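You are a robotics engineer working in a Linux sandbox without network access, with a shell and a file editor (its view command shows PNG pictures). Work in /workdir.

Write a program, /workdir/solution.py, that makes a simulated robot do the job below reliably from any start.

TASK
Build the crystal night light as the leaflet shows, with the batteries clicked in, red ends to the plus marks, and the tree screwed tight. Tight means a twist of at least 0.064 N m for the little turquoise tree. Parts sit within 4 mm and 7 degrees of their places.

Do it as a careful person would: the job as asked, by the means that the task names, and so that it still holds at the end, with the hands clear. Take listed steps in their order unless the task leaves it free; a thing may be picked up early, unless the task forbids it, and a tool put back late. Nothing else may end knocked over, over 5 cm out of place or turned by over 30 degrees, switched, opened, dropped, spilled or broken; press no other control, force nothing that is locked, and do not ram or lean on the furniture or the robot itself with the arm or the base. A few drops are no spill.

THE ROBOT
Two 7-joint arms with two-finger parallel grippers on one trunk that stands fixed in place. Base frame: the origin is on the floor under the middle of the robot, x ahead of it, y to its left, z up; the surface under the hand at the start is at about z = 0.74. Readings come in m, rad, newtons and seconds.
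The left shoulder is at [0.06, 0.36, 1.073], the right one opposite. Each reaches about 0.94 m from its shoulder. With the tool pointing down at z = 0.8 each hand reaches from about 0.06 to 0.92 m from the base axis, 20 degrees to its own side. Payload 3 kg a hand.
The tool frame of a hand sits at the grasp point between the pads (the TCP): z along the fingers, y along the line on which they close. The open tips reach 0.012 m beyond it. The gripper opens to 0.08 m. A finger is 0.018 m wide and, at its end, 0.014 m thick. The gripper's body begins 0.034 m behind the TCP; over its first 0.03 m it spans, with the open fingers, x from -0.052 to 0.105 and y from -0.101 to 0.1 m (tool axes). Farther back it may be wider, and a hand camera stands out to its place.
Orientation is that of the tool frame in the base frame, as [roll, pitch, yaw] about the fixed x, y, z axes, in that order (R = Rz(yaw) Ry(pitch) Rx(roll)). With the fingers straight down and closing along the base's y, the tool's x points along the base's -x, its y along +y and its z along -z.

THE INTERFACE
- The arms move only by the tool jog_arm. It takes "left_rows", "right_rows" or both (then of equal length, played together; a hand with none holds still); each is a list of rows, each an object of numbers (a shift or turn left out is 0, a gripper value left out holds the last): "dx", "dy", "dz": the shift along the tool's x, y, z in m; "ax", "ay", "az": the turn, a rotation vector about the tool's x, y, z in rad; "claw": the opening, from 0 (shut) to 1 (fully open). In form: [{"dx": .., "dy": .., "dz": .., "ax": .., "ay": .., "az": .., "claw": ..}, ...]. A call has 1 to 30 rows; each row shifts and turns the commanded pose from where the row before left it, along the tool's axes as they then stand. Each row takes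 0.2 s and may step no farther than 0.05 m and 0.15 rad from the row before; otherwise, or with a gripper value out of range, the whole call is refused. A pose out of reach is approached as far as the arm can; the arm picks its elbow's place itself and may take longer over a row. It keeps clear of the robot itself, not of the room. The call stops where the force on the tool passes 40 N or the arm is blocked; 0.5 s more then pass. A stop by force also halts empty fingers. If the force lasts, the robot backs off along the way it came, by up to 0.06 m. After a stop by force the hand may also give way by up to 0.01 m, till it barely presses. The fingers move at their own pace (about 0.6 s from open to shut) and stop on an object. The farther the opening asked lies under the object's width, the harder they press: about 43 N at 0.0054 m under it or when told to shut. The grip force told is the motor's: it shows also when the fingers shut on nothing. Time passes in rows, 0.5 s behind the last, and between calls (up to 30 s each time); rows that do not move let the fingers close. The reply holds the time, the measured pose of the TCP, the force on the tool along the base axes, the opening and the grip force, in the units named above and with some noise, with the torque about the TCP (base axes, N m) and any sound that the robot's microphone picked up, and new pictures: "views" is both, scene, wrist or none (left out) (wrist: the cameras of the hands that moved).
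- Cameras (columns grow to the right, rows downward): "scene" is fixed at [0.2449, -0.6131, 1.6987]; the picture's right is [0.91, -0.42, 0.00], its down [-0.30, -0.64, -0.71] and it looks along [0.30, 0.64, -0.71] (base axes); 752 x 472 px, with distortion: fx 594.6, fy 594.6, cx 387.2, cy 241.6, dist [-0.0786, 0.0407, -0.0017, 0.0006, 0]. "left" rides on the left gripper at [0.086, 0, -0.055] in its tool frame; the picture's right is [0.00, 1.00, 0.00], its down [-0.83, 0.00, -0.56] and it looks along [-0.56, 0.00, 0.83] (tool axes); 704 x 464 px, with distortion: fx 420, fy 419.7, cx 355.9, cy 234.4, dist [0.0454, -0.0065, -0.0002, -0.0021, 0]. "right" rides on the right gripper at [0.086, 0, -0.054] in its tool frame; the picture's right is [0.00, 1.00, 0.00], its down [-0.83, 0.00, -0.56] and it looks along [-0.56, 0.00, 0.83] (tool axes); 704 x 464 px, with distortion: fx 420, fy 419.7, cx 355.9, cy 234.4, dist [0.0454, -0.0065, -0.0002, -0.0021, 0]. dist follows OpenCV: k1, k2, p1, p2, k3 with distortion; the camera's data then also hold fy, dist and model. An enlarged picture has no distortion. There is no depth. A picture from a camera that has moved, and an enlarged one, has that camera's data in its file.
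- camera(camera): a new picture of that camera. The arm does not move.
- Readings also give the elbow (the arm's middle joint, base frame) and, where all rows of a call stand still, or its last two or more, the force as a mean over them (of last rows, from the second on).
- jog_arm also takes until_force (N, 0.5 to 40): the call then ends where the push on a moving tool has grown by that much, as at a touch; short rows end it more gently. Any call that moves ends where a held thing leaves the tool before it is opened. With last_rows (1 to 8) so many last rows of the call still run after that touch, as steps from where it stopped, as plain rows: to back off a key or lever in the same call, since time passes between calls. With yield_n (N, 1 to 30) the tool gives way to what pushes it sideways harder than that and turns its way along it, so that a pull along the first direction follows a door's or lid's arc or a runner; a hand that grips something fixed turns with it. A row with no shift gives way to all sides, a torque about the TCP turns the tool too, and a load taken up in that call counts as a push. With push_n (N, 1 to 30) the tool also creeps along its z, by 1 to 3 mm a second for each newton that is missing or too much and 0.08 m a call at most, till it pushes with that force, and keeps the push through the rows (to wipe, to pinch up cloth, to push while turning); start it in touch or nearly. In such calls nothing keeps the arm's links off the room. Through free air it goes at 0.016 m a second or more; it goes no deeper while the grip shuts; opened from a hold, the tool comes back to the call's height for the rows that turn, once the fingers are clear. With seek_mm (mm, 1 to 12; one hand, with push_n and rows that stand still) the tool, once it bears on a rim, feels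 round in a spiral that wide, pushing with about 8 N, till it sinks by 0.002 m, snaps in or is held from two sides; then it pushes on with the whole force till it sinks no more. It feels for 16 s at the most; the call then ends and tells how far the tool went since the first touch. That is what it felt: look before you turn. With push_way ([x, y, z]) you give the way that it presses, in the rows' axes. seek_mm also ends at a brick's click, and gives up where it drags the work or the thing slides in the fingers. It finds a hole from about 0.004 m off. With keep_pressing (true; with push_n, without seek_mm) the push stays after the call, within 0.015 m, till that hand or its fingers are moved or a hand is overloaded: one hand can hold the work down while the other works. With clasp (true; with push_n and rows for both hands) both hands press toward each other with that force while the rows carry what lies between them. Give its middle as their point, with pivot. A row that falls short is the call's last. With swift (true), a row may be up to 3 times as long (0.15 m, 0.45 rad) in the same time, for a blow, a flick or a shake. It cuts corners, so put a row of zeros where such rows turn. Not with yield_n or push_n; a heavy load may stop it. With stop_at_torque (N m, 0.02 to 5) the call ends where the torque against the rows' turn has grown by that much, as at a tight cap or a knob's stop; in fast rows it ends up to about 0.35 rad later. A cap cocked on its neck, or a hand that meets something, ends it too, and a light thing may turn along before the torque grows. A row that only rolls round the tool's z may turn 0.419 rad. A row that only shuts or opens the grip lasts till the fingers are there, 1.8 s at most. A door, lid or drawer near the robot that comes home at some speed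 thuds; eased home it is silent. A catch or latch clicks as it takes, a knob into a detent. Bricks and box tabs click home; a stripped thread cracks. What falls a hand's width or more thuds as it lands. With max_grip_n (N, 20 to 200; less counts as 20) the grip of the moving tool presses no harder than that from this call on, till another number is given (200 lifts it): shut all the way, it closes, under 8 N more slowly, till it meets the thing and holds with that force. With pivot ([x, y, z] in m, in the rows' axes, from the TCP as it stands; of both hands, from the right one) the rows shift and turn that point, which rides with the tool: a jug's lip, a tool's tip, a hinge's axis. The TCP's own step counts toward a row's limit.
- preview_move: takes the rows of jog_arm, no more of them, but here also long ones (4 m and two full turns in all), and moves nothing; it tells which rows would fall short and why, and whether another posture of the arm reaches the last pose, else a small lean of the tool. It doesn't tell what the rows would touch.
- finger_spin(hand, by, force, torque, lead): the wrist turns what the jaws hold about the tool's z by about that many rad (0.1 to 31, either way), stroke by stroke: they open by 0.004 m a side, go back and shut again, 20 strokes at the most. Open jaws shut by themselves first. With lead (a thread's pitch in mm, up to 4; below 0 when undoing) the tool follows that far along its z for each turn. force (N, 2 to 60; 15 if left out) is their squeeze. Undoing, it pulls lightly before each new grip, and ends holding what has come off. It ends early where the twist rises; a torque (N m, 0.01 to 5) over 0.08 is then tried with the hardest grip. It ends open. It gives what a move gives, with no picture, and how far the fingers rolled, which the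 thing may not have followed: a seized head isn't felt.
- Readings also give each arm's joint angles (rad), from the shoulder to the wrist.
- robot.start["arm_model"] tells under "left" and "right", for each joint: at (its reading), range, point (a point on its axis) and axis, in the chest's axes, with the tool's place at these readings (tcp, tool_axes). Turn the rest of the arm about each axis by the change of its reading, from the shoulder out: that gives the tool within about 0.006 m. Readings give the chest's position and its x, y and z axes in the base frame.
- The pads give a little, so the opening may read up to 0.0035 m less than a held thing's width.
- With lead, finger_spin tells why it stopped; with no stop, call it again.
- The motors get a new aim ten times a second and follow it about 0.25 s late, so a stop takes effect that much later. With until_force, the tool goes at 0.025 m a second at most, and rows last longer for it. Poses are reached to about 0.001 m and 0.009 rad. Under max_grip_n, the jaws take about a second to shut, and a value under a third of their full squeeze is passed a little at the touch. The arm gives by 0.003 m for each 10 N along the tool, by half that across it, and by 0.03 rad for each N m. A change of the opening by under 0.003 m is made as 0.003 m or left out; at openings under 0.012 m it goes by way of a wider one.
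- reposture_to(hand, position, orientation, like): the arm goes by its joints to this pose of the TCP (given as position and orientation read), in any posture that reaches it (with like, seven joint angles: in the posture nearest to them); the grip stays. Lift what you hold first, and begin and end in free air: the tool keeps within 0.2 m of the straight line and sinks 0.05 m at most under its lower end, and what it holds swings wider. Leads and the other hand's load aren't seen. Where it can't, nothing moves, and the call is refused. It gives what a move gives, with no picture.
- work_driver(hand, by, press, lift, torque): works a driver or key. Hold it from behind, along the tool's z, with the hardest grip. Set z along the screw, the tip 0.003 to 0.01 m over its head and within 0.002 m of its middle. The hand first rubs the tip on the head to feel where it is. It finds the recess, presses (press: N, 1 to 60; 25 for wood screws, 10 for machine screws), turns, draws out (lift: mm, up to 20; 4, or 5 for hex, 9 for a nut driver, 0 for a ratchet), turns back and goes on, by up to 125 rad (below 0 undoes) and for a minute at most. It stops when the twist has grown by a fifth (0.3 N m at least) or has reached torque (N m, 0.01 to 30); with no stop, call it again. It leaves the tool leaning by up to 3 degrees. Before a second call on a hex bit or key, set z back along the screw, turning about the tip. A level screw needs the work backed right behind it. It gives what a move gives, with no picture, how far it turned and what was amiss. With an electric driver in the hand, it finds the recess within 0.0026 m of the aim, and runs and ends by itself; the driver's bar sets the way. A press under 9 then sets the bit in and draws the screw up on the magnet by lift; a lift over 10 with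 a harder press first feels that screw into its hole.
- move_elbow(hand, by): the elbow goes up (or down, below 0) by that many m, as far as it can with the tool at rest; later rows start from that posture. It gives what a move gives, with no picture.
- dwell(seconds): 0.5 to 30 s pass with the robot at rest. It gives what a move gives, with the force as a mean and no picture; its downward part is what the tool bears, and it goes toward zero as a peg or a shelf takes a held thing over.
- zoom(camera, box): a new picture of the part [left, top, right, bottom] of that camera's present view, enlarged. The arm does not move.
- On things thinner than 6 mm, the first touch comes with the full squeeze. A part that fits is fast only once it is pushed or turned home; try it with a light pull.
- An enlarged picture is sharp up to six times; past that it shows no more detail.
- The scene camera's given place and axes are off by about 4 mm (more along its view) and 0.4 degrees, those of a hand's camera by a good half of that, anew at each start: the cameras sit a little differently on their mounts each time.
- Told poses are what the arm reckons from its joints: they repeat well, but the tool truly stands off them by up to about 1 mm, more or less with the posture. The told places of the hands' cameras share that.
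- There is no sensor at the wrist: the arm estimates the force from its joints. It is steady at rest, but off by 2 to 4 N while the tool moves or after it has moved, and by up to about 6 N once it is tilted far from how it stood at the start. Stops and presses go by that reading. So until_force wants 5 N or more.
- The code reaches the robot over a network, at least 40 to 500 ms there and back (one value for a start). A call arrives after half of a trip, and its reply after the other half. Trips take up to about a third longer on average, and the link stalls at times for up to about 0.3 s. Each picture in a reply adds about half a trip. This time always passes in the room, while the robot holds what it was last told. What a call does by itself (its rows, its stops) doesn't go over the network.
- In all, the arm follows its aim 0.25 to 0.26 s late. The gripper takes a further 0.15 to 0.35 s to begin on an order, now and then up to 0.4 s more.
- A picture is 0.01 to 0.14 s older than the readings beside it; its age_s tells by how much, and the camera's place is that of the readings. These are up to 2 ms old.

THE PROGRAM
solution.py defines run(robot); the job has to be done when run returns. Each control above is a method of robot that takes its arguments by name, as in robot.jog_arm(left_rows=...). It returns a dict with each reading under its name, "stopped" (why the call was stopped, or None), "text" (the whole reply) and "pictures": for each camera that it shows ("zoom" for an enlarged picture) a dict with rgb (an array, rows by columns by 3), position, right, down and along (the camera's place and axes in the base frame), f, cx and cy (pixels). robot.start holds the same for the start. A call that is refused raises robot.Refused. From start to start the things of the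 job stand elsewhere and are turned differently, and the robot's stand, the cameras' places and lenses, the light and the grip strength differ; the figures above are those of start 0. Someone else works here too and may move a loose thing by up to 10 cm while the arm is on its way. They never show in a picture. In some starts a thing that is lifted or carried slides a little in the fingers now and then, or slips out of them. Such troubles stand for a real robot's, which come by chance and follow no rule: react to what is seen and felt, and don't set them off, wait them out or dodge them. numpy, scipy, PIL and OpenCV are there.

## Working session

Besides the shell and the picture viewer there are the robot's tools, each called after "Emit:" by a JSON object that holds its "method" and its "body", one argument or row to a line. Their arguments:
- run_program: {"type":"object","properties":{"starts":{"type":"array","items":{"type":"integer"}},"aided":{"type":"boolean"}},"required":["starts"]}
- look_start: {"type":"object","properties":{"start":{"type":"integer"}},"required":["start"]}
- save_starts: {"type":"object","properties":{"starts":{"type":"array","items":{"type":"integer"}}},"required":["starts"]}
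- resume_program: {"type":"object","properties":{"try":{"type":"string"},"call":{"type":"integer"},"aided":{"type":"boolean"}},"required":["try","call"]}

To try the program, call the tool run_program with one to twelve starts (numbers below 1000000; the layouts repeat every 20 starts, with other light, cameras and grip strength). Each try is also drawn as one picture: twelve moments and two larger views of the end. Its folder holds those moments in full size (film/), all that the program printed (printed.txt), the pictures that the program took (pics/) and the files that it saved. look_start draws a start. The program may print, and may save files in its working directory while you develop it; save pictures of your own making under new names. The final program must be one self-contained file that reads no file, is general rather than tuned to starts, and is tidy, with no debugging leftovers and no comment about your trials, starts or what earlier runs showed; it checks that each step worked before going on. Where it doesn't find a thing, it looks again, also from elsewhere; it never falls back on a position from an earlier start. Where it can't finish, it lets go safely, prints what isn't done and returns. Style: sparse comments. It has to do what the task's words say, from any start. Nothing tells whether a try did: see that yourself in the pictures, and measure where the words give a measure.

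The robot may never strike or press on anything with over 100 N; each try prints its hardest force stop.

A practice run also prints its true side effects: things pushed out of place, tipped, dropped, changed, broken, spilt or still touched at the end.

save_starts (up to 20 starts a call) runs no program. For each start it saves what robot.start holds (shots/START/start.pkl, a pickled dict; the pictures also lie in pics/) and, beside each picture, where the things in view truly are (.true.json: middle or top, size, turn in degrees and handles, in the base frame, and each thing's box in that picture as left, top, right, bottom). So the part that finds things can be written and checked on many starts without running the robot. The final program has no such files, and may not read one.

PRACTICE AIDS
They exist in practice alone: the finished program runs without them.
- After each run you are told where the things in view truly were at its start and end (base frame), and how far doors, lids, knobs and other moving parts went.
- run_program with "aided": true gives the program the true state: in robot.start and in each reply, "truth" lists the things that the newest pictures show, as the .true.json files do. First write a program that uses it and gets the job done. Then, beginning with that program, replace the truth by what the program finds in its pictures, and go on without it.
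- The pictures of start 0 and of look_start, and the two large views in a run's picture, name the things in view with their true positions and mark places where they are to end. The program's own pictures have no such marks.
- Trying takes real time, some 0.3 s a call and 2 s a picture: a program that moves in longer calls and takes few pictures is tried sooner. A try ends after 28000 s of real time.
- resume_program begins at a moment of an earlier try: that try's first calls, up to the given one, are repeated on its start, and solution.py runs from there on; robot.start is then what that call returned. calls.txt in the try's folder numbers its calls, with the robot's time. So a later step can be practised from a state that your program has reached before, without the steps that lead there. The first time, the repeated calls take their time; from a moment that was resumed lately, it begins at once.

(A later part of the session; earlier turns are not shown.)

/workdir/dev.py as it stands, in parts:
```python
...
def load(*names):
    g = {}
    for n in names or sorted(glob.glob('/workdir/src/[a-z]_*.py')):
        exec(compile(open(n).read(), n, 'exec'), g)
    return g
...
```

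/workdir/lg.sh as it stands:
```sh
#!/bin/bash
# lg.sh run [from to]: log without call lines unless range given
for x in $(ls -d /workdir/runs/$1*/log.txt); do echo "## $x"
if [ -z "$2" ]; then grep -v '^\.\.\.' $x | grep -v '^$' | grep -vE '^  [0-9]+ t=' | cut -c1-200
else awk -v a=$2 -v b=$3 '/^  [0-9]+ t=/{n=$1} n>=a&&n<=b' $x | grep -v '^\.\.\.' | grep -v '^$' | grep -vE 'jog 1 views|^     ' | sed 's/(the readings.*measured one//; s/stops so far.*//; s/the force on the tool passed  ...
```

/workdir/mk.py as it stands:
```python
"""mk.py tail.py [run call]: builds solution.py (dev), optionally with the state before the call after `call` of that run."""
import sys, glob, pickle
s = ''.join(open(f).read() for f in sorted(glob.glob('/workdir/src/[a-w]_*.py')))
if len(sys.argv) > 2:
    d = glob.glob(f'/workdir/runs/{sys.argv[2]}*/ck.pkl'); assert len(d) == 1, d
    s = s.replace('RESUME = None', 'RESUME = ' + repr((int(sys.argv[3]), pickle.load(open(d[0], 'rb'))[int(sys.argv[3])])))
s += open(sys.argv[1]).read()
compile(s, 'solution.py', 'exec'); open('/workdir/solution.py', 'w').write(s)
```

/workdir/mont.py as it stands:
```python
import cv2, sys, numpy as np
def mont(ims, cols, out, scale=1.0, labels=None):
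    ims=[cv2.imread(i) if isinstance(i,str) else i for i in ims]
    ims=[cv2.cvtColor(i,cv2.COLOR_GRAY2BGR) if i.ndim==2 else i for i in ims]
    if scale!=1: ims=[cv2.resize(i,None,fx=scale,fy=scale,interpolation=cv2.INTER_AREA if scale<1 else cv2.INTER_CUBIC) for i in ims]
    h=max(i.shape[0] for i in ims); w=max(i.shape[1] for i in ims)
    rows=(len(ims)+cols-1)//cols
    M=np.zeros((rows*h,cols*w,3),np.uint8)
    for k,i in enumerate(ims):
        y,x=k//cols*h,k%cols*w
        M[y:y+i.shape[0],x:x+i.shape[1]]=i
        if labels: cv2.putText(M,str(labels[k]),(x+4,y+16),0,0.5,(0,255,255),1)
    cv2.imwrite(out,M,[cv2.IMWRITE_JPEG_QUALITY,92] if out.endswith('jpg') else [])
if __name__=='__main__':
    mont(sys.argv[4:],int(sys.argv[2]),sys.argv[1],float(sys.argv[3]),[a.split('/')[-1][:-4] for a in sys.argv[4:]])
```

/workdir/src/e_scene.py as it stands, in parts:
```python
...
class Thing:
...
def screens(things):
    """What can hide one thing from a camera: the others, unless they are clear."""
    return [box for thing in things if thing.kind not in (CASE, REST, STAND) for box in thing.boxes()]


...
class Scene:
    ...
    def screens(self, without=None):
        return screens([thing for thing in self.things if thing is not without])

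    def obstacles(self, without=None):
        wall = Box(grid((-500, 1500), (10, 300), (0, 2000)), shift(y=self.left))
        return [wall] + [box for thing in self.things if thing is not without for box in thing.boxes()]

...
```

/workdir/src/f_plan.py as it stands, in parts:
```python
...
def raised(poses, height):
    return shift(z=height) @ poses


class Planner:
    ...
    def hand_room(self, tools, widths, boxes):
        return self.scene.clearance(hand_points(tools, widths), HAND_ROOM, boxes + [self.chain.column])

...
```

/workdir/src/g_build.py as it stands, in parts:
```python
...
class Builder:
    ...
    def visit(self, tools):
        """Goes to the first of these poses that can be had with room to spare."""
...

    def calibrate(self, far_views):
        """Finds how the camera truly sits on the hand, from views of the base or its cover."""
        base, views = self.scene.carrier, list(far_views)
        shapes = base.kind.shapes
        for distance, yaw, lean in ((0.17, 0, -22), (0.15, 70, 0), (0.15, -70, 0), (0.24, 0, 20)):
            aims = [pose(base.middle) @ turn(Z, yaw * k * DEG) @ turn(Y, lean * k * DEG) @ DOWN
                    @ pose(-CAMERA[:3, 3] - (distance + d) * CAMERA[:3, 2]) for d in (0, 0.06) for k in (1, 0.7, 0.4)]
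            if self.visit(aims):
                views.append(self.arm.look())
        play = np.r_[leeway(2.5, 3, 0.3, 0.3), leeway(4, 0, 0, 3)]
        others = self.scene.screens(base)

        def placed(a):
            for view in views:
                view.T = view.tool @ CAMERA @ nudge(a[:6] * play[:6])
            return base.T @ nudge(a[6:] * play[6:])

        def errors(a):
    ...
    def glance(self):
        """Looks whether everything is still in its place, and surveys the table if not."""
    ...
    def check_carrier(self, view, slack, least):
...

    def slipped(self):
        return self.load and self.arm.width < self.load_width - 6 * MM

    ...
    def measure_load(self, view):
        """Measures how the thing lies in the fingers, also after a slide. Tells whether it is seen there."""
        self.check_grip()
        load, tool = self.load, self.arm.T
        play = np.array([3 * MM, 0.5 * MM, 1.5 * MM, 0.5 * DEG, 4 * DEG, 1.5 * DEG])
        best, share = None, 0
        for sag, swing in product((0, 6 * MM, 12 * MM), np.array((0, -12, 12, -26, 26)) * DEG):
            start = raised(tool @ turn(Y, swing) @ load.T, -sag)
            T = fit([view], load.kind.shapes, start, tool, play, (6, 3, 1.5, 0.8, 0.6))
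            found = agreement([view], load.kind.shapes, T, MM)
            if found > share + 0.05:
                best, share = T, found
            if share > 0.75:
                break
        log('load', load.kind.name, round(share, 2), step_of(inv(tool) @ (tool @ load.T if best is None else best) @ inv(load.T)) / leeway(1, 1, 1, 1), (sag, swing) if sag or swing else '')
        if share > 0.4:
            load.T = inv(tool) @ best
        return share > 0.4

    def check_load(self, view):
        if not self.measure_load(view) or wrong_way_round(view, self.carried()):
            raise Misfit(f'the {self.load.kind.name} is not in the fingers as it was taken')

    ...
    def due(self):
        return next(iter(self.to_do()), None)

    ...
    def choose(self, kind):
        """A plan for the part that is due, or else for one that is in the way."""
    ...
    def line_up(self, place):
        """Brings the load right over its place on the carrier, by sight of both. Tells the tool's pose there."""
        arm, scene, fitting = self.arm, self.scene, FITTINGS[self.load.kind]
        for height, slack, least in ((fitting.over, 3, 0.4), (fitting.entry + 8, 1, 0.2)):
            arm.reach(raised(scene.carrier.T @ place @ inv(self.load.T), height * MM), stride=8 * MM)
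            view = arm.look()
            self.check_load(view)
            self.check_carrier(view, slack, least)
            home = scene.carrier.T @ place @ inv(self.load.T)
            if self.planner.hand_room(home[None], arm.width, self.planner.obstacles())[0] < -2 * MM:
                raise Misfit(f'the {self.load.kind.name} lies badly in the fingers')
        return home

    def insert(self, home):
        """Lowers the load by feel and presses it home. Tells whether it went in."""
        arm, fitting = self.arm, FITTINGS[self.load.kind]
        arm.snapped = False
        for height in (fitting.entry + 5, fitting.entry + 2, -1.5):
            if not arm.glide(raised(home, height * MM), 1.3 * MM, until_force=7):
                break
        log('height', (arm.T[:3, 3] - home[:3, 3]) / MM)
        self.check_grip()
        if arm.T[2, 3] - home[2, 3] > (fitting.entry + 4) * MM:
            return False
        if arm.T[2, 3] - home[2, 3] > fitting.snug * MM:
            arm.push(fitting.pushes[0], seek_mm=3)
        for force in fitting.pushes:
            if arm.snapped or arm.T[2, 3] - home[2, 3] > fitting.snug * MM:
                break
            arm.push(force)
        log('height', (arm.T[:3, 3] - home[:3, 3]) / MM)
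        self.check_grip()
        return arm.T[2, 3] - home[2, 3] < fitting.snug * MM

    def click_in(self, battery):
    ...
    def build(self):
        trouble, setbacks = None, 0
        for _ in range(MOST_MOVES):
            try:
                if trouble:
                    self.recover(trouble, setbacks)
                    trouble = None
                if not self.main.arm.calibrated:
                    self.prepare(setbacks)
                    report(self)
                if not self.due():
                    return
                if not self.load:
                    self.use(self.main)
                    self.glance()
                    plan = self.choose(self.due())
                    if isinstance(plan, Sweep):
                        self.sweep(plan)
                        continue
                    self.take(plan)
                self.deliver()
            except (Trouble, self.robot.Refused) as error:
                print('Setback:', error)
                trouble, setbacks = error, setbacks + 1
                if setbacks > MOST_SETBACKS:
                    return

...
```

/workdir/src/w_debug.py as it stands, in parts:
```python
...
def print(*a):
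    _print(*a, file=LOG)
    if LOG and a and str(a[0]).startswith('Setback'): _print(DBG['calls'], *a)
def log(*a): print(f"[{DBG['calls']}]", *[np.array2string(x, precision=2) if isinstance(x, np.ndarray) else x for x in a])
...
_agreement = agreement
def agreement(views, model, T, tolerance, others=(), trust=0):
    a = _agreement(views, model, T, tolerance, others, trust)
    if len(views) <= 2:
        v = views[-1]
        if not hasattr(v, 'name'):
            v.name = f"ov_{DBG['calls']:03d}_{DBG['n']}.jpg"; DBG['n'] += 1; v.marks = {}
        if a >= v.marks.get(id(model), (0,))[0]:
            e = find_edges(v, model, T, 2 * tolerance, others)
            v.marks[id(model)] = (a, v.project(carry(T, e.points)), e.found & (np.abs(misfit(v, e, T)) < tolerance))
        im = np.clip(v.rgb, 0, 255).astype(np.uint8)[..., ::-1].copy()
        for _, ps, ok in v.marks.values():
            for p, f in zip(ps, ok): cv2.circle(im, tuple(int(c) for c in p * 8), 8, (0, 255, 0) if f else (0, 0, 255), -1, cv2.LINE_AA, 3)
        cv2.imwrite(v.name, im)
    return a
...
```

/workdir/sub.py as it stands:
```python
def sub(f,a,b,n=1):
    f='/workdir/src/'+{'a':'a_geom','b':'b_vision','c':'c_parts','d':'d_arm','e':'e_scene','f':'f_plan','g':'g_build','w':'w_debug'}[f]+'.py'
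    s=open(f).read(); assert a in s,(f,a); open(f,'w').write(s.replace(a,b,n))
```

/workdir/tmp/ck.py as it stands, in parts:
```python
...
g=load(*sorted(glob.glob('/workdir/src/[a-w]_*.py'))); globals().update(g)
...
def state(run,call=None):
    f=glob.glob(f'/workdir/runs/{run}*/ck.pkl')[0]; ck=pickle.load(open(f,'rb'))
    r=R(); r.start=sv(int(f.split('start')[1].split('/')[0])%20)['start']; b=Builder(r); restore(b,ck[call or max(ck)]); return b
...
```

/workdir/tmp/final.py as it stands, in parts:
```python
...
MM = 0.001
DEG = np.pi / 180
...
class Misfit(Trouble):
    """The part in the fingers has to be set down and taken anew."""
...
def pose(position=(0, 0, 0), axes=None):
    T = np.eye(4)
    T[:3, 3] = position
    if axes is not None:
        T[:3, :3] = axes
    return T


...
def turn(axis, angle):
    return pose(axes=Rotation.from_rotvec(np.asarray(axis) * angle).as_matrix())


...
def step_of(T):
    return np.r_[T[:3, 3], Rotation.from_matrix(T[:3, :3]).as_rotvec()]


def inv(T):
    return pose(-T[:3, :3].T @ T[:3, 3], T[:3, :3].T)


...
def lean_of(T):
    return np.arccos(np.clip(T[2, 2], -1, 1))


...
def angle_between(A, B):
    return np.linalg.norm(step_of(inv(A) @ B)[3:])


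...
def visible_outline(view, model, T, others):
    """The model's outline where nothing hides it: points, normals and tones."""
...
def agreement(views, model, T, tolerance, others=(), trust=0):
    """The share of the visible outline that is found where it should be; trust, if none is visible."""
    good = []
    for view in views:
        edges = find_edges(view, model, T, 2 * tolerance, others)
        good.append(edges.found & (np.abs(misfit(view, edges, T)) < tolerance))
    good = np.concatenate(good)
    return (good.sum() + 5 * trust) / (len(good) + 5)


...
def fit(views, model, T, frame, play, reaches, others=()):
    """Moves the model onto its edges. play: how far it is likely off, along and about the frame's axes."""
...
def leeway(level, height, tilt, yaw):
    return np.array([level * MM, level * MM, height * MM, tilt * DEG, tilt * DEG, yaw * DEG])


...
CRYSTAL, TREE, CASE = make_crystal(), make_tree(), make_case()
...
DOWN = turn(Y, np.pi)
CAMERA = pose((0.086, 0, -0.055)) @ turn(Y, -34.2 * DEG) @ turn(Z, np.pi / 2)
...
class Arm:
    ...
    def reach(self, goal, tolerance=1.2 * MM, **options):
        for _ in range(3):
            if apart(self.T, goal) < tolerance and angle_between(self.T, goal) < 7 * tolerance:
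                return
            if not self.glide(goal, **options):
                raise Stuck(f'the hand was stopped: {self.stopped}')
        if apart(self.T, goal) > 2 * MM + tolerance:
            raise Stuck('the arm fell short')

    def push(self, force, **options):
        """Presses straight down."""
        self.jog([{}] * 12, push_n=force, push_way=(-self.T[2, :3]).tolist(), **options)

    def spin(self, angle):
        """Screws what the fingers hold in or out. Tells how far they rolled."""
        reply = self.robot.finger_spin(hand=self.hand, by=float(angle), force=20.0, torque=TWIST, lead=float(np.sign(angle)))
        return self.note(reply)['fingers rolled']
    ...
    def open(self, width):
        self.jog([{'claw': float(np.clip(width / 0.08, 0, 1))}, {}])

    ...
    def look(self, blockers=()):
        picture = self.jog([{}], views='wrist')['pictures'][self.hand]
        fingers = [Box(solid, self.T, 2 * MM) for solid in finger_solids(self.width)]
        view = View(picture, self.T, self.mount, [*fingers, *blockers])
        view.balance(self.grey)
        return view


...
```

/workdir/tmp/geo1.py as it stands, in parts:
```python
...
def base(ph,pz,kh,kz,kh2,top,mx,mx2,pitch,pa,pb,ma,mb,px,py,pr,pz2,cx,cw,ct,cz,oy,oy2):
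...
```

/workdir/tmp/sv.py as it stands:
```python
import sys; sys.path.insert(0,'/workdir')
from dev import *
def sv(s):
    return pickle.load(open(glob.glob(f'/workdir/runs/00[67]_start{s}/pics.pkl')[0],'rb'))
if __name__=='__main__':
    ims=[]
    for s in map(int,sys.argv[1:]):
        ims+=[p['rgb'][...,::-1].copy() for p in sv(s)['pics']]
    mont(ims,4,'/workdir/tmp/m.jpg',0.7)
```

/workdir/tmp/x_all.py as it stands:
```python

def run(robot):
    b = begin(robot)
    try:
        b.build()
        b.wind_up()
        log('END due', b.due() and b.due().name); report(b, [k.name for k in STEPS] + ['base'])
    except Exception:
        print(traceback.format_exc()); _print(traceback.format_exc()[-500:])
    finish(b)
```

```bash
cd /workdir && W=200 ./lg.sh 029_start40 355 465 | grep -v "^     " | cut -c1-200 | sed 's/ F=\[/ [/; s/  */ /g'
```

```text
## /workdir/runs/029_start40/log.txt
 355 t=648.3 jog L4 p=[680.7 149.7 840.4] [ 0.8 -1.7 -0.9] w=13.2 g=28 
 356 t=649.2 jog L1 views=wrist p=[680.8 149.4 840.7] [ 0.7 -1.6 -0.8] w=13.2 g=28 
[356] load crystal 0.85 [ 0.38 -0.09 -0.36 -0.18 -0.08 0.29] 
[356] carrier 0.97 [-0.01 -0.08 0. 0. 0. -0.06]
 357 t=651.0 jog L4 until=7 p=[681. 149.2 836.9] [ 2.3 -0.9 -0.9] w=13.2 g=28 
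 358 t=652.5 jog L3 until=7 p=[681. 149.2 833.1] [ 1. 1.5 -1.8] w=13.2 g=28 
 359 t=655.0 jog L9 until=7 p=[681.2 149.1 824.4] [-1. -1. 4.] w=13.2 g=28 
[359] height [ 0.18 -0.19 0.74]
 360 t=658.2 jog L12 push_=12 p=[681.2 148.8 824.4] [-4.6 -0.1 11.8] w=13.2 g=28 
[360] height [ 0.18 -0.49 0.74]
 361 t=660.6 jog L2 p=[681.2 148.9 824.4] [ 1.3 -2.7 -0.5] w=23.1 g=0 
 362 t=662.6 jog L6 p=[681.6 149.4 836.9] [ 0.9 -2.1 -1.9] w=23.1 g=0 
 363 t=664.1 jog L4 p=[684.4 149.6 885.3] [ 0. -2. -1.5] w=23.1 g=0 
 364 t=665.1 jog L1 views=wrist p=[684.2 149.4 885.1] [ 0. -1.9 -1.2] w=23.1 g=0 
[364] seated crystal 0.87 [-0.01 -0.11 0. 0. 0. 0.42]
 365 t=667.0 rep L0 p=[ 669.5 195.5 1010.3] [ 0.5 -0.1 -1.9] w=23.1 g=0 q=0.24,0.47,0.01,1.52,0.06,1.42,0.28 way=0.50 
 366 t=668.6 rep L0 p=[ 611.3 245.1 1151.4] [ 0.9 -0.7 -1. ] w=23.1 g=0 q=0.17,0.36,0.01,1.33,0.09,1.93,0.18 way=0.52 
 367 t=669.6 jog L1 views=wrist p=[ 611.3 245.1 1151.1] [ 0.6 -0.3 -2.2] w=23.1 g=0 
[367] glance False
[367] == take tree 4.5 [464.63 267.53 760.93] lean 28 0.05 0.066
 368 t=673.8 rep L0 p=[ 648.8 373.5 1000.4] [ 0.6 -1.9 -0.4] w=23.1 g=0 q=0.04,0.24,0.13,2.02,-0.90,1.11,-0.56 way=0.98 
 369 t=676.1 rep L0 p=[428.5 262.6 827.1] [ 1.7 -2. -0.4] w=23.1 g=0 q=-0.07,0.11,0.25,2.71,-1.89,0.30,-1.30 way=0.99 
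 370 t=677.9 jog L2 p=[429. 262.9 827. ] [ 1.8 -3. -0.1] w=65.7 g=0 
 371 t=678.8 jog L1 views=wrist p=[429. 262.9 827. ] [ 1.6 -2.9 -0.1] w=65.7 g=0 
[371] inspect tree False [0.66] [ 0.13 1.02 0. -0. -0. 0.92]
 372 t=681.0 jog L6 p=[436.6 266.4 794.5] [ 0.1 -3.2 -0.1] w=65.7 g=0 ELBOW=44 room=111 q=-0.13,0.25,0.31,2.65,-2.03,0.37,-1.15 
 373 t=682.0 jog L1 views=wrist p=[436.6 266.3 794.6] [ 0. -3.2 0. ] w=65.7 g=0 
[373] inspect tree False [0.69] [ 0.13 -0.05 -0. -0. -0. 0.11]
 374 t=683.8 jog L4 until=9 p=[439.1 267.2 783.7] [ 0.8 -1.2 -0.1] w=65.7 g=0 
 375 t=686.0 jog L7 until=9 p=[442. 268.5 767.6] [ 2.4 -0.6 1.3] w=65.7 g=0 
 376 t=688.1 jog L3 max_g=28 p=[442. 268.5 767.7] [ 3.1 -1.1 0.8] w=50.2 g=28 
 377 t=689.7 jog L4 p=[442.2 268.7 783.1] [ 2.4 -1. -1.4] w=50.2 g=28 
 378 t=690.9 jog L2 p=[442.2 268.2 807.5] [ 2. -2.6 -1.2] w=50.2 g=28 
 379 t=691.9 jog L1 views=wrist p=[441.8 268.3 807.7] [ 1.6 -2.4 -0.8] w=50.2 g=28 
[379] load tree 0.81 [ 0.26 -0.04 0.41 -0. -1.08 -0.09] 
 380 t=694.7 rep L0 p=[476.4 331.6 827. ] [ 2.1 -3.3 -2. ] w=50.2 g=28 q=-0.15,0.18,0.26,2.61,-1.19,0.53,-1.63 way=0.76 
 381 t=696.7 rep L0 p=[449.6 358.8 837.4] [ 0.6 -1.8 -3.1] w=50.2 g=28 q=-0.18,0.15,0.24,2.56,-0.43,0.75,-2.02 way=0.76 
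 382 t=698.6 rep L0 p=[429. 325.5 826.4] [ 0.5 -0.7 -1.8] w=50.2 g=28 q=-0.23,0.22,0.23,2.51,0.25,0.89,-2.34 way=0.68 
 383 t=700.5 rep L0 p=[466.1 272.1 843.1] [ 0.9 -0.4 -3. ] w=50.2 g=27 q=-0.23,0.28,0.16,2.45,0.94,1.02,-2.67 way=0.70 
 384 t=701.5 jog L1 views=wrist p=[465.9 272.1 843. ] [ 0.9 -0.3 -2.9] w=50.2 g=28 
[384] load tree 0.79 [ 0.61 0.11 -0.49 0.03 -2.44 -0.44] 
 385 t=703.1 jog L3 until=12 p=[466.4 271. 828.8] [ 3. -1.4 -3. ] w=50.2 g=28 
 386 t=709.5 jog L28 until=6 p=[467.6 271.8 798.3] [ 1.3 -2.3 -3.6] w=50.2 g=28 row 28: touch 
 387 t=710.9 jog L2 p=[467.6 271.7 798.3] [ 1.2 -2.5 -3.4] w=62.2 g=0 
 388 t=712.6 jog L5 p=[468.9 279.7 816.7] [ 2.6 -0.2 -3. ] w=62.2 g=0 
 389 t=714.0 jog L3 p=[473.7 295.3 853.1] [ 2.5 0.6 -2.3] w=62.2 g=0 
 390 t=715.0 jog L1 views=wrist p=[473.6 295.4 853.4] [ 2.5 -0.9 -2.2] w=62.2 g=0 
[390] inspect tree False [0.7] [ 2.31 2.41 0. 0. 0. 90. ]
 391 t=717.5 rep L0 p=[551.2 260.8 943.1] [ 1.1 -1.5 -2.2] w=62.2 g=0 q=-0.13,0.29,0.12,2.07,0.61,1.33,-1.70 way=0.95 
 392 t=719.7 rep L0 p=[ 594. 245.4 1041.2] [-0.3 0.3 -1.6] w=62.2 g=0 q=0.02,0.33,0.07,1.70,0.35,1.63,-0.76 way=0.94 
 393 t=721.9 rep L0 p=[ 611.6 245.6 1151.2] [ 1.8 -0.8 -2.6] w=62.2 g=0 q=0.18,0.37,-0.02,1.32,0.09,1.94,0.18 way=0.93 
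 394 t=723.0 jog L1 views=wrist p=[ 611.6 245.5 1151. ] [ 1.8 -0.9 -2.6] w=62.2 g=0 
[394] glance False
[394] == take tree 1.0 [468.31 273.41 774. ] lean 0 0.05 0.066
 395 t=725.8 rep L0 p=[589.6 251.9 979.7] [ 2.5 -0.2 -1.6] w=62.2 g=0 q=0.18,0.21,0.01,1.99,0.04,1.18,-0.07 way=0.76 
 396 t=727.8 rep L0 p=[468.1 273.3 858. ] [ 0.9 -1.3 -0.7] w=62.2 g=0 q=0.18,0.06,0.03,2.68,-0.01,0.40,-0.31 way=0.78 
 397 t=729.1 jog L2 p=[468.2 273.2 857.9] [ 1. -1.3 -0.9] w=66.1 g=0 
 398 t=730.0 jog L1 views=wrist p=[468.2 273.2 857.9] [ 0.9 -1.3 -0.8] w=66.1 g=0 
[398] inspect tree False [0.67] [-0.03 0.5 0. 0. 0. 0. ]
 399 t=732.2 jog L6 p=[467.9 274. 826.1] [ 1.8 -1.3 -1.3] w=66.1 g=0 
 400 t=733.2 jog L1 views=wrist p=[468. 274. 826.3] [ 1.9 -1.4 -1.1] w=66.1 g=0 
[400] inspect tree False [0.61] [ 0.17 -0.03 0. 0. 0. 0. ]
 401 t=735.2 jog L5 until=9 p=[468.2 273.8 814.3] [ 2. -1.8 -1.9] w=66.1 g=0 
 402 t=737.4 jog L7 until=9 p=[468.4 274. 798. ] [ 2.9 -2.1 -1. ] w=66.1 g=0 
 403 t=739.5 jog L3 max_g=28 p=[468.3 274. 798.1] [ 1.4 -1.9 -0.8] w=51.2 g=28 
 404 t=741.0 jog L4 p=[468.1 274.2 812.3] [ 1. -0.6 -1.8] w=51.2 g=28 
 405 t=742.3 jog L2 p=[468.2 274.3 837.8] [ 1.4 -1.3 -3.1] w=51.2 g=28 
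 406 t=743.3 jog L1 views=wrist p=[468.4 274.3 837.4] [ 0.7 -1. -2.4] w=51.2 g=28 
[406] load tree 0.79 [ 1.36 -0.26 -0.32 -0.18 -1.14 -0.08] 
 407 t=745.1 rep L0 p=[519.9 251.9 897.5] [-0.5 -0.5 -1.7] w=51.2 g=28 q=0.18,0.08,0.05,2.49,-0.01,0.58,-0.34 way=0.23 
 408 t=747.1 rep L0 p=[645. 178.6 921.8] [ 2.3 -0.9 -0.7] w=51.2 g=28 q=0.29,0.38,0.02,1.96,-0.02,0.82,-0.39 way=0.53 
 409 t=748.1 jog L1 views=wrist p=[644.8 178.8 921.9] [ 2.2 -1.1 -0.7] w=51.2 g=28 
[409] load tree 0.8 [ 0.24 -0.23 -0.07 -0.26 -0.22 -0.19] 
[409] carrier 0.96 [-0.33 0.44 0. 0. 0. -0.03]
 410 t=749.9 jog L4 p=[645. 179.4 895.4] [-0.9 -0.7 -1.7] w=51.2 g=28 
 411 t=750.9 jog L1 views=wrist p=[645. 179.3 895.5] [-1.2 -0.5 -1.8] w=51.2 g=28 
[411] load tree 0.76 [ -2.55 -0.44 -1.09 -0.01 -26.3 -0.08] (0, np.float64(-0.4537856055185257))
[411] carrier 0.91 [ 0.17 -0.35 0. 0. 0. -0.04]
 412 t=753.2 jog L5 until=7 p=[643.4 181.2 892.7] [ 0.6 -1.2 -2.4] w=51.2 g=28 ELBOW=83 room=196 q=0.37,0.67,-0.03,1.51,-0.15,1.42,-0.31 
 413 t=754.5 jog L3 until=7 p=[643.2 181. 888.6] [ 1.6 -0.7 -1.3] w=51.2 g=28 
 414 t=757.3 jog L10 until=7 p=[643.5 181.2 876.3] [-0.1 -0.5 -0.8] w=51.2 g=28 
[414] height [ 0.14 0.15 -0.99]
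 415 t=760.5 jog L12 push_=5 p=[643.9 180.6 865.4] [-1.4 -2.1 4.5] w=51.2 g=28 
[415] height [ 0.54 -0.45 -11.89]
[415] upright [ 5.97 -1.05 -13. -0.4 -27.33 -0. ]
 416 t=762.5 jog L2 p=[643.9 180.6 865.4] [-0.7 -2. -0.1] w=63.2 g=0 
 417 t=764.8 jog L8 until=9 p=[644.2 179.1 877.4] [ 1.3 -2.3 -2.2] w=63.2 g=0 ELBOW=85 room=166 q=0.27,0.45,0.04,1.98,-0.03,0.72,-0.39 
 418 t=766.0 jog L2 until=9 p=[643.3 180.2 880. ] [ 1.3 -1.6 -1.2] w=63.2 g=0 
 419 t=770.2 fin L0 by=1.6 force=20.0 torqu=0.09 lead=1.0 p=[643.3 180.3 880.3] [ 1.3 -1.6 -1.1] w=0.0 g=14 the jaws are shut, and hold nothing fingers rolled: 0.0 strokes: 0
[419] rolled 0.0 the jaws are shut, and hold nothing
 420 t=772.0 jog L2 p=[643.3 180.3 880.3] [ 1.4 -1.6 -1.2] w=61.9 g=0 
 421 t=776.0 jog L16 p=[644. 179.3 879.7] [-0.4 -1.5 -2.5] w=61.9 g=0 
 422 t=776.9 jog L1 p=[644.1 179.3 880.2] [ 0.5 -2.9 -1.6] w=61.9 g=0 
 423 t=781.0 fin L0 by=-1.6 force=20.0 torqu=0.09 lead=-1.0 p=[644.2 179.3 880.9] [ 0.8 -2.2 -1.4] w=0.0 g=5 the jaws are shut, and hold nothing fingers rolled: 0.0 strokes: 0
 424 t=782.8 jog L2 p=[644.2 179.3 880.9] [ 0.7 -2.2 -1.3] w=62.2 g=0 
 425 t=786.9 fin L0 by=-1.6 force=20.0 torqu=0.09 lead=-1.0 p=[644.2 179.3 880.9] [ 0.8 -2.2 -1.3] w=0.0 g=4 the jaws are shut, and hold nothing fingers rolled: 0.0 strokes: 0
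 426 t=788.5 jog L2 p=[644.2 179.3 880.9] [ 0.7 -2.2 -1.3] w=12.0 g=0 
 427 t=790.3 jog L5 p=[643.9 179.1 900.1] [ 1.1 -1.6 -1.6] w=12.0 g=0 
 428 t=791.6 jog L3 p=[644.8 179.8 941.6] [ 2.6 -2.6 -2.1] w=12.0 g=0 
Setback: the tree did not screw down
 429 t=793.7 rep L0 p=[ 632.6 138.2 1011.9] [ 1.7 -3.1 -0.5] w=12.0 g=0 q=0.10,0.33,0.29,1.77,-0.06,1.17,-1.09 way=0.82 
 430 t=795.8 rep L0 p=[ 594.3 90.5 1094.5] [-0.8 -1.5 -1.3] w=12.0 g=0 q=0.33,0.29,0.11,1.59,0.08,1.49,-0.28 way=0.80 
 431 t=797.9 rep L0 p=[ 530.7 45.5 1186.5] [ 1.5 0.2 -0.2] w=12.0 g=0 q=0.49,0.26,0.03,1.40,0.18,1.82,0.53 way=0.81 
 432 t=798.8 jog L1 views=wrist p=[ 530.8 44.8 1186.2] [ 0.7 0.1 -0.2] w=12.0 g=0 
 433 t=800.6 rep L0 p=[ 639.8 105.2 1192.6] [ 0.9 -0.4 -1.1] w=12.0 g=0 q=0.39,0.49,-0.02,1.03,0.12,1.88,0.39 way=0.37 
 434 t=801.5 jog L1 views=wrist p=[ 639.3 104.8 1193. ] [ 0.7 -0.7 -1.4] w=12.0 g=0 
 435 t=803.6 rep L0 p=[ 709.2 426.3 1193. ] [ 0.9 -1.8 -0.8] w=12.0 g=0 q=-0.06,0.67,-0.07,0.73,0.01,2.02,-0.12 way=0.51 
 436 t=804.6 jog L1 views=wrist p=[ 709.5 425.1 1193. ] [ 1.9 -0.4 -1.5] w=12.0 g=0 
 437 t=806.7 rep L0 p=[ 635.9 407.3 1206.5] [ 0.8 -0.4 -0.4] w=12.0 g=0 q=-0.03,0.33,-0.06,1.24,0.00,1.91,-0.09 way=0.51 
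 438 t=808.5 rep L0 p=[ 530.7 385.5 1186.5] [ 0.8 -1.8 -2.5] w=12.0 g=0 q=0.00,-0.02,-0.04,1.75,-0.02,1.80,-0.04 way=0.51 
 439 t=809.5 jog L1 views=wrist p=[ 531. 384.4 1186.6] [ 0.8 -1.5 -1.5] w=12.0 g=0 
 440 t=813.2 rep L0 p=[ 611.9 244.6 1150.8] [ 1.9 -0.8 -1.7] w=12.0 g=0 q=0.13,0.36,0.06,1.33,0.07,1.93,0.19 way=0.42 
 441 t=814.2 jog L1 views=wrist p=[ 611.8 244.7 1150.9] [ 1. -0.5 -1. ] w=12.0 g=0 
[441] glance False
[441] == take tree 8.1 [639.56 176.32 828.06] lean 15 0.025 0.041
 442 t=820.8 rep L0 p=[ 656.7 184.8 1010.8] [ 0.8 -2.1 -1.9] w=12.0 g=0 q=0.18,0.36,0.06,1.72,0.17,1.21,0.44 way=0.72 
 443 t=822.9 rep L0 p=[645.3 168.9 909.5] [ 3.4 -1.3 -2.1] w=12.0 g=0 q=0.20,0.35,0.11,2.12,0.26,0.49,0.69 way=0.73 
 444 t=824.4 jog L2 p=[645.3 168.9 909.6] [ 3.1 -1.4 -1.9] w=40.9 g=0 
 445 t=825.4 jog L1 views=wrist p=[645.3 168.9 909.6] [ 3.1 -1.6 -1.9] w=40.9 g=0 
[445] inspect tree True [0.68] [ 0.2 0.48 0.81 -1.38 -0.95 -1.15]
 446 t=827.5 jog L6 p=[646.1 166.6 878.5] [ 0.9 -0.3 -1.1] w=40.9 g=0 
 447 t=828.5 jog L1 views=wrist p=[646.3 166.8 878.9] [ 0.8 -0.3 -1.2] w=40.9 g=0 
[447] inspect tree True [0.69] [-0.66 -0.49 -0.22 1.09 0.73 -0.63]
 448 t=830.6 jog L5 until=9 p=[647.3 163.7 867.5] [ 1.6 -1.7 -0.8] w=40.9 g=0 
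 449 t=832.8 jog L7 until=9 p=[648.4 161.8 851. ] [ 1.2 -0.8 0.6] w=40.9 g=0 
 450 t=834.6 jog L3 max_g=28 p=[648.1 161.7 850.9] [ 0.1 -1.6 -0.1] w=24.4 g=28 
 451 t=836.2 jog L4 p=[648.2 161.8 865.7] [ 1.6 -1.8 -2.2] w=24.4 g=28 
 452 t=837.4 jog L2 p=[648. 161.8 891.2] [ 0.9 -0.8 -1.4] w=24.4 g=28 
 453 t=838.5 jog L1 views=wrist p=[648.1 161.7 891. ] [ 0.9 -0.8 -1.4] w=24.4 g=29 
[453] load tree 0.79 [ 0.01 -0. -0.2 -0. 0.05 1.47] 
 454 t=841.8 rep L0 p=[613.2 246. 927.9] [ 1.1 -2.4 -2.4] w=24.4 g=28 q=0.07,0.23,0.10,2.18,0.27,0.71,0.01 way=0.64 
 455 t=843.8 rep L0 p=[564.4 316.6 827.6] [ 2.3 -1.1 -2.5] w=24.4 g=27 q=-0.07,0.36,0.11,2.28,0.31,0.64,-0.73 way=0.73 
 456 t=844.7 jog L1 views=wrist p=[564.6 316.4 827.9] [ 2.4 -1.1 -2.5] w=24.4 g=28 
[456] load tree 0.79 [ 0.46 -0.05 -0.04 0.05 -0.13 0.41] 
 457 t=846.5 jog L4 until=12 p=[565.2 316.1 812.6] [ 2. -2.8 -0.7] w=24.1 g=28 
 458 t=852.7 jog L28 until=6 p=[565.2 316.2 785. ] [ 0.6 -0.6 -0.2] w=24.1 g=28 row 27: touch 
 459 t=854.1 jog L2 p=[565.2 316.2 785. ] [ 0.6 -0.7 -0.3] w=36.1 g=0 
 460 t=856.1 jog L6 p=[566.8 318.9 804.9] [ 1.3 -2.2 -1.8] w=36.1 g=0 
 461 t=857.5 jog L3 p=[569. 322.9 844.5] [ 0.6 -1.6 -1.6] w=36.1 g=0 
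 462 t=858.5 jog L1 views=wrist p=[569. 322.9 844.5] [ 1.4 -1. -1.9] w=36.1 g=0 
[462] inspect tree False [0.12] [-4.24 1.99 0. -0. 0. -1.61]
Setback: the tree is not where it was
 463 t=860.3 rep L0 p=[591.4 321.9 980.2] [ 0. 0.4 -1.2] w=36.1 g=0 q=-0.03,0.20,0.05,2.01,0.15,1.20,-0.35 way=0.50 
 464 t=862.0 rep L0 p=[ 561.3 344.8 1136.4] [ 1.4 -1.8 -1.2] w=36.1 g=0 q=-0.00,0.07,0.03,1.76,0.01,1.69,0.02 way=0.50 
 465 t=863.0 jog L1 views=wrist p=[ 561.4 344.8 1136.4] [ 1.5 -1.8 -1.4] w=36.1 g=0 
```

```bash
cd /workdir && python mont.py tmp/m.png 2 0.9 runs/029_start40/ov_409* runs/029_start40/ov_411* runs/029_start40/ov_445* runs/029_start40/ov_462*; ls runs/029_start40/ov_409* runs/029_start40/ov_411*
```

```text
runs/029_start40/ov_409_90.jpg
runs/029_start40/ov_411_91.jpg
```

View /workdir/tmp/m.png

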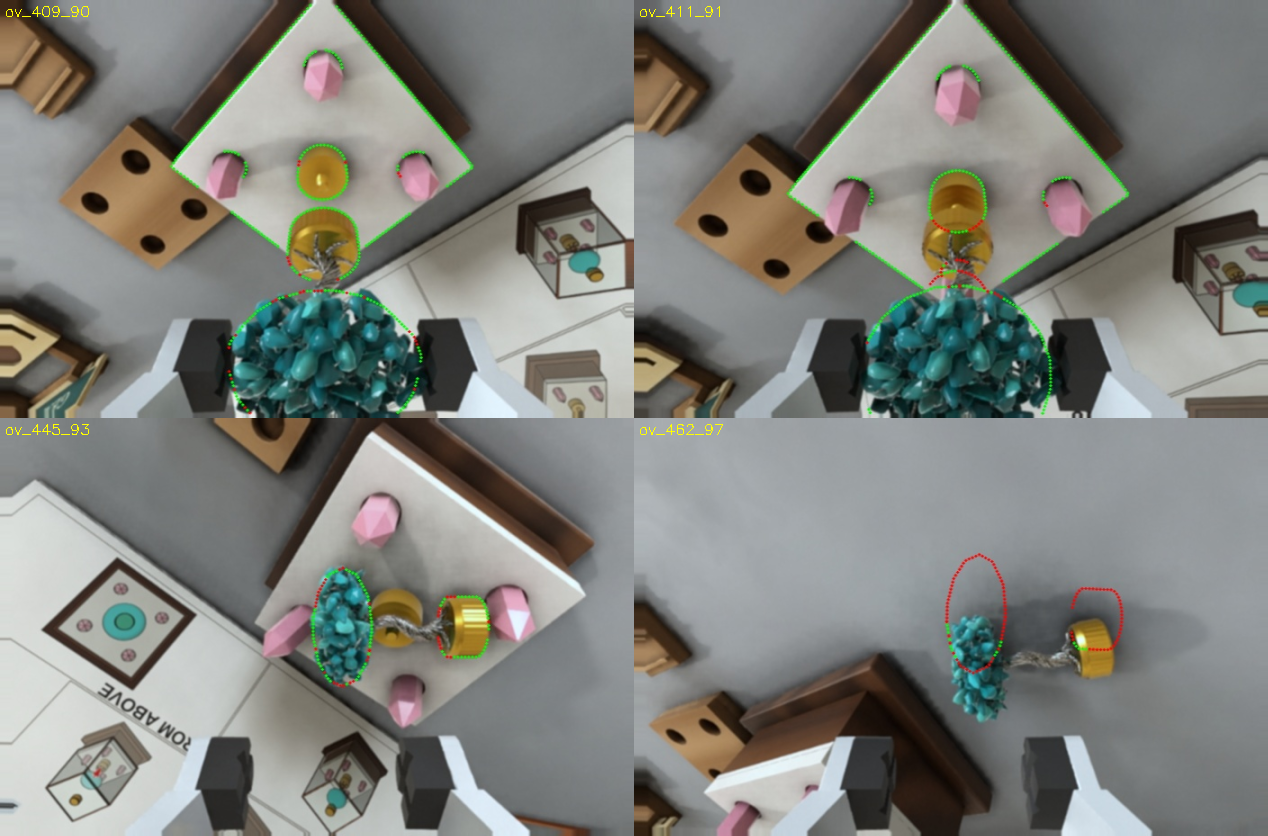

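```bash
cd /workdir && cat > tmp/ed42.py <<'E'
import sys; sys.path.insert(0,'/workdir')
from sub import sub
sub('b', '''def agreement(views, model, T, tolerance, others=(), trust=0):
    """The share of the visible outline that is found where it should be; trust, if none is visible."""
''', '''def agreement(views, model, T, tolerance, others=(), trust=0, wanted=0):
    """The share of the visible outline, or of so many wanted points, that is found; trust, if none is visible."""
''')
sub('b', "(len(good) + 5)", "(max(len(good), wanted) + 5)")
sub('w', """def agreement(views, model, T, tolerance, others=(), trust=0):
    a = _agreement(views, model, T, tolerance, others, trust)""", """def agreement(views, model, T, tolerance, others=(), trust=0, wanted=0):
    a = _agreement(views, model, T, tolerance, others, trust, wanted)""")
sub('g', """        best, share = None, 0
""", """        wanted = len(visible_outline(view, load.kind.shapes, tool @ load.T, ())[0])
        best, share = None, 0
""")
sub('g', """agreement([view], load.kind.shapes, T, MM)
            if found > share + 0.05:""", """agreement([view], load.kind.shapes, T, MM, wanted=wanted)
            if found > share + 0.08:""")
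sub('g', """            arm.reach(raised(scene.carrier.T @ place @ inv(self.load.T), height * MM), stride=8 * MM)
            view = arm.look()
            self.check_load(view)
            self.check_carrier(view, slack, least)
            home = scene.carrier.T @ place @ inv(self.load.T)
            if self.planner.hand_room(home[None], arm.width, self.planner.obstacles())[0] < -2 * MM:
                raise Misfit(f'the {self.load.kind.name} lies badly in the fingers')
        return home
""", """            for _ in range(3):
                held = self.load.T
                arm.reach(raised(scene.carrier.T @ place @ inv(held), height * MM), stride=8 * MM)
                view = arm.look()
                self.check_load(view)
                self.check_carrier(view, slack, least)
                home = scene.carrier.T @ place @ inv(self.load.T)
                fits = self.planner.hand_room(home[None], arm.width, self.planner.obstacles())[0] > -2 * MM
                steady = angle_between(held, self.load.T) < 4 * DEG
                if steady or not fits:
                    break
            if not (steady and fits):
                raise Misfit(f'the {self.load.kind.name} lies badly in the fingers')
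        return home
""")
sub('g', "        return arm.T[2, 3] - home[2, 3] < fitting.snug * MM\n", "        return -4 * MM < arm.T[2, 3] - home[2, 3] < fitting.snug * MM\n")
E
python tmp/ed42.py; cd tmp; cat > t12.py <<'E'
"""t12.py runs...: redo all load measurements offline"""
from ck import *
import builtins
out=[]
g['log']=lambda *a: out.append(a); g['agreement']=g['_agreement']
for run in sys.argv[1:]:
  for d in sorted(glob.glob(f'/workdir/runs/{run}*/')):
    name=d.split('/')[-2]; txt=open(d+'log.txt').read()
    for m in re.finditer(r'^\[(\d+)\] load (\w+) ([\d.]+) \[(.*?)\]',txt,re.M):
        c=int(m[1]); old=np.array(m[4].split(),float)
        if m[2]!='tree' and abs(old[4])<3 and float(m[3])>0.78: continue
        if f'  {c} t=' in txt and ' jog R' in [l for l in txt.split('\n') if l.startswith(f'  {c} t=')][0]: continue
        b=state(name,c-1); v=view(name,c,b); b.arm.T=v.tool; b.arm.width=b.load_width
        b.measure_load(v); a=out[-1]
        if abs(a[2]-float(m[3]))>0.06 or np.abs(a[3]-old).max()>1.5 or abs(old[4])>3: builtins.print(name,c,m[2],m[3],old.round(1),'->',a[2],a[3].round(1))
E
python t12.py 029 025
```

```text
029_start40 246 crystal 0.85 [ 0.2 -0.   0.9  0.  -3.4  0.4] -> 0.85 [ 0.2 -0.1  0.9  0.  -3.4  0.4]
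029_start40 348 crystal 0.85 [ 0.7 -0.1  0.5 -0.1 -3.2 -0.1] -> 0.85 [ 0.7 -0.1  0.5 -0.1 -3.2 -0.1]
029_start40 411 tree 0.76 [ -2.6  -0.4  -1.1  -0.  -26.3  -0.1] -> 0.71 [ 0.3 -0.4 -0.3  0.2  1.1 -0.1]
029_start41 224 crystal 0.79 [  4.   -0.    0.2  -0.  -11.2   0.4] -> 0.74 [ 0.2 -0.  -0.  -0.  -0.2  0.4]
029_start45 364 crystal 0.86 [-2.5 -0.1  2.1 -0.1  8.6  0.3] -> 0.86 [-2.5 -0.1  2.1 -0.1  8.6  0.3]
025_start22 48 battery 0.91 [ 0.2  0.  -0.7 -0.   3.5  0. ] -> 0.09 [ 3.2  0.   1.1 -0.  27.6 -0. ]
025_start22 223 cover 0.24 [ 0.5 -0.   0.6  0.  -6.6  0.9] -> 0.23 [ 0.5 -0.   0.6  0.  -6.6  0.9]
025_start22 500 tree 0.82 [ 2.1 -0.1 -0.9  0.1 -3.2 -0.7] -> 0.82 [ 2.1 -0.1 -0.9  0.1 -3.2 -0.7]
025_start27 210 crystal 0.76 [-0.4  0.1  0.2  0.2  0.6 -0.2] -> 0.85 [ 1.  -0.2 -0.4 -0.5 -1.5 -0.9]
```

```bash
cd /workdir && W=170 ./lg.sh 029_start41 222 238 | grep "^\["; ls runs/029_start41/ov_22[4-9]* runs/029_start41/ov_23[0-3]*; python - <<'E'
import cv2,glob,numpy as np
fs=sorted(glob.glob('/workdir/runs/029_start41/ov_22[4-9]*')+glob.glob('/workdir/runs/029_start41/ov_23[0-1]*'))
cv2.imwrite('/workdir/tmp/m.png',np.hstack([cv2.resize(cv2.imread(f)[250:464,270:440],None,fx=2.5,fy=2.5,interpolation=cv2.INTER_CUBIC) for f in fs]))
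E
```

```text
[222] load crystal 0.81 [ 0.21 -0.23 -0.12 -0.01  0.01  0.29] 
[224] load crystal 0.79 [  3.96  -0.01   0.15  -0.02 -11.15   0.35] (0, np.float64(-0.20943951023931956))
[224] carrier 0.98 [ 0.16 -0.17  0.    0.    0.   -0.05]
[226] load crystal 0.82 [-0.52 -0.07  0.04 -0.16  1.19  0.25] 
[226] carrier 0.96 [-0.43  0.02  0.    0.    0.    0.01]
[229] height [ 0.25 -0.19  1.41]
[230] height [ 0.45 -0.29  1.41]
[234] seated crystal 0.87 [-0.   -0.54  0.    0.    0.    0.75]
[237] glance False
[237] == take crystal 1.2 [526.04 122.6  758.75] lean 0 0.013900000000000001 0.029900000000000003
runs/029_start41/ov_224_50.jpg
runs/029_start41/ov_226_51.jpgls: cannot access 'runs/029_start41/ov_23[0-3]*': No such file or directory
```

View /workdir/tmp/m.png

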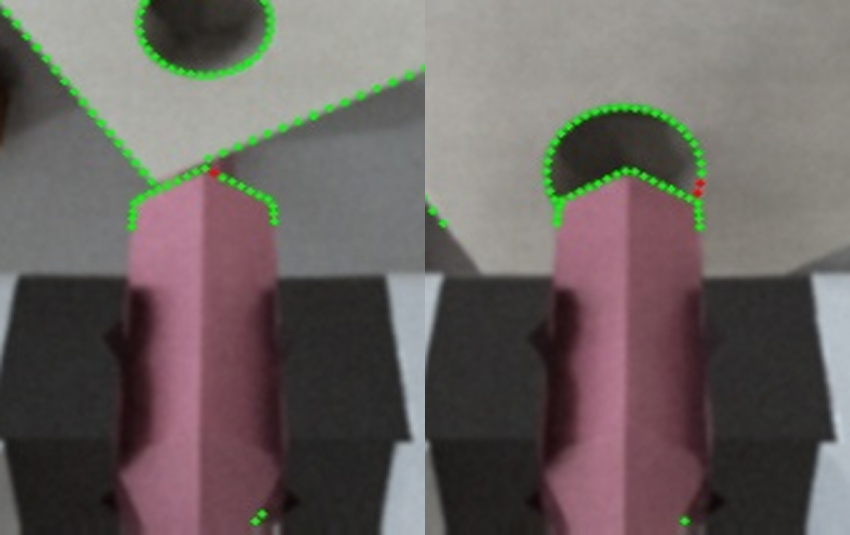

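```bash
cd /workdir && cat > tmp/ed43.py <<'E'
import sys; sys.path.insert(0,'/workdir')
from sub import sub
sub('g', """        for distance, yaw, lean in ((0.17, 0, -22), (0.15, 70, 0), (0.15, -70, 0), (0.24, 0, 20)):
            aims = [pose(base.middle) @ turn(Z, yaw * k * DEG) @ turn(Y, lean * k * DEG) @ DOWN
                    @ pose(-CAMERA[:3, 3] - (distance + d) * CAMERA[:3, 2]) for d in (0, 0.06) for k in (1, 0.7, 0.4)]
            if self.visit(aims):
                views.append(self.arm.look())
""", """        for station in ((0.17, 0, -22), (0.15, 70, 0), (0.15, -70, 0), (0.24, 0, 20)):
            views += self.close_view(*station)
""")
sub('g', """    def calibrate(self, far_views):
""", """    def close_view(self, distance, yaw, lean):
        \"\"\"A view of the base or its cover from about this distance and direction, if the arm can go there.\"\"\"
        aims = [pose(self.scene.carrier.middle) @ turn(Z, yaw * k * DEG) @ turn(Y, lean * k * DEG) @ DOWN
                @ pose(-CAMERA[:3, 3] - (distance + d) * CAMERA[:3, 2]) for d in (0, 0.06) for k in (1, 0.7, 0.4)]
        return [self.arm.look()] if self.visit(aims) else []

    def calibrate(self, far_views):
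""")
sub('g', """    def slipped(self):
""", """    def check_crystals(self):
        \"\"\"A crystal that leans in its socket counts as loose again.\"\"\"
        scene = self.scene
        for view in self.close_view(0.26, 0, 30):
            self.check_carrier(view, 3, 0.4)
            for thing in [thing for thing in scene.fitted if thing.kind is CRYSTAL]:
                others = scene.screens(thing)
                T = fit([view], CRYSTAL.shapes, thing.T, thing.T, leeway(0.7, 0.5, 8, 5), (8, 5, 3, 1.5, 1), others)
                now, before = (agreement([view], CRYSTAL.shapes, S, MM, others) for S in (T, thing.T))
                log('upright', np.array([now, before]), step_of(inv(thing.T) @ T) / leeway(1, 1, 1, 1))
                if lean_of(T) > 6 * DEG and now > max(before + 0.15, 0.5):
                    scene.fitted.remove(thing)
                    scene.loose.append(Thing(CRYSTAL, T))

    def slipped(self):
""")
sub('g', """                    self.glance()
                    plan = self.choose(self.due())
""", """                    self.glance()
                    if self.due() in (TREE, CASE):
                        self.check_crystals()
                    plan = self.choose(self.due())
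""")
E
python tmp/ed43.py; grep -c REFUSED runs/029_start40/log.txt; W=120 ./lg.sh 029_start40 470 475 | grep -v "^     "; python mk.py tmp/x_all.py 029_start40 472
```

```text
0
## /workdir/runs/029_start40/log.txt
  470 t=870.7 jog L1 views=wrist p=[ 669.1   64.7 1143. ] F=[ 0.7 -1.6 -1. ] w=36.1 g=0    
  471 t=872.6 rep L0  p=[ 560.7    5.  1136.3] F=[ 1.2 -1.2 -1.1] w=36.1 g=0  q=0.53,0.42,0.01,1.29,0.20,1.76,0.55 way=0
  472 t=873.6 jog L1 views=wrist p=[ 560.9    5.2 1136.4] F=[ 1.  -1.6 -1.5] w=36.1 g=0    
  473 t=877.3 rep L0  p=[ 612.   245.7 1151.7] F=[-1.3 -1.1 -1.1] w=36.1 g=0  q=0.17,0.36,0.00,1.32,0.09,1.93,0.18 way=0
  474 t=878.3 jog L1 views=wrist p=[ 611.9  245.  1150.8] F=[ 0.3 -0.9 -1.6] w=36.1 g=0    
[474] glance False
[474] == take tree 4.8 [591.09 324.   760.93] lean 28 0.05 0.066
  475 t=881.7 rep L0  p=[665.5 353.9 980.8] F=[ 2.8 -1.7 -0.9] w=36.1 g=0  q=0.15,0.35,0.01,1.84,-0.58,1.18,-0.15 way=0.
```

Emit:
{"method": "resume_program", "body": {
  "try": "029_start40",
  "call": 472
}}

```text
start 40: the program ran to its end; ended at 1381 s after 221 calls; force stops 0; side effects: none; picture: runs/030_start40/film.png
truly, at the start (base frame, m): weighted lamp base middle [0.592, 0.222, 0.764], turned 4.0 degrees; green lamp board middle [0.465, 0.427, 0.746], turned -149.0 degrees; lamp cover middle [0.618, 0.423, 0.775], turned -103.0 degrees; rose quartz crystal middle [0.413, 0.329, 0.759], turned 55.0 degrees; rose quartz crystal middle [0.393, 0.228, 0.759], turned -120.0 degrees; rose quartz crystal middle [0.734, 0.161, 0.759], turned -49.0 degrees; rose quartz crystal middle [0.572, -0.062, 0.759], turned 94.0 degrees; clear case middle [0.794, 0.471, 0.822], turned -51.0 degrees; blue battery middle [0.456, 0.141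, 0.747], turned -29.0 degrees; blue battery middle [0.709, 0.01, 0.747], turned -71.0 degrees; blue battery middle [0.589, -0.025, 0.747], turned 12.0 degrees; little turquoise tree middle [0.464, 0.268, 0.761], turned -2.0 degrees; crystal block middle [0.606, 0.05, 0.748], turned -90.0 degrees; green sign middle [0.681, -0.215, 0.779], turned -90.0 degrees; stand shelf middle [0.612, -0.215, 0.758], turned -90.0 degrees; battery rest middle [0.476, 0.075, 0.748], turned -90.0 degrees
truly, at the end (base frame, m): weighted lamp base middle [0.643, 0.18, 0.764], turned 4.0 degrees; lamp cover middle [0.643, 0.179, 0.793], turned -86.0 degrees; rose quartz crystal middle [0.679, 0.149, 0.818], turned -86.0 degrees; rose quartz crystal middle [0.674, 0.214, 0.818], turned -86.0 degrees; rose quartz crystal middle [0.608, 0.21, 0.818], turned -85.0 degrees; rose quartz crystal middle [0.613, 0.144, 0.818], turned 95.0 degrees; clear case middle [0.643, 0.179, 0.84], turned -86.0 degrees; little turquoise tree middle [0.643, 0.179, 0.855], turned -30.0 degrees; stepped side middle [0.583, -0.601, 0.85], turned -90.0 degrees; stepped side middle [0.583, -0.649, 0.85], turned -90.0 degrees; walnut stand base middle [0.583, -0.45, 0.749], turned -90.0 degrees; orange carnelian tree middle [0.471, -0.715, 0.772], turned -90.0 degrees; slotted block middle [0.584, -0.625, 0.75], turned -90.0 degrees; purple amethyst tree middle [0.551, -0.715, 0.772], turned -90.0 degrees; leaflet middle [0.868, 0.156, 0.873], turned -91.0 degrees; crystal block middle [0.606, 0.05, 0.748], turned -90.0 degrees
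564 Setback: the hand cannot get at the crystal
650 Setback: the arm was stopped: stopped (left hand): the held thing left the tool; the commanded pose is now the measured one
```

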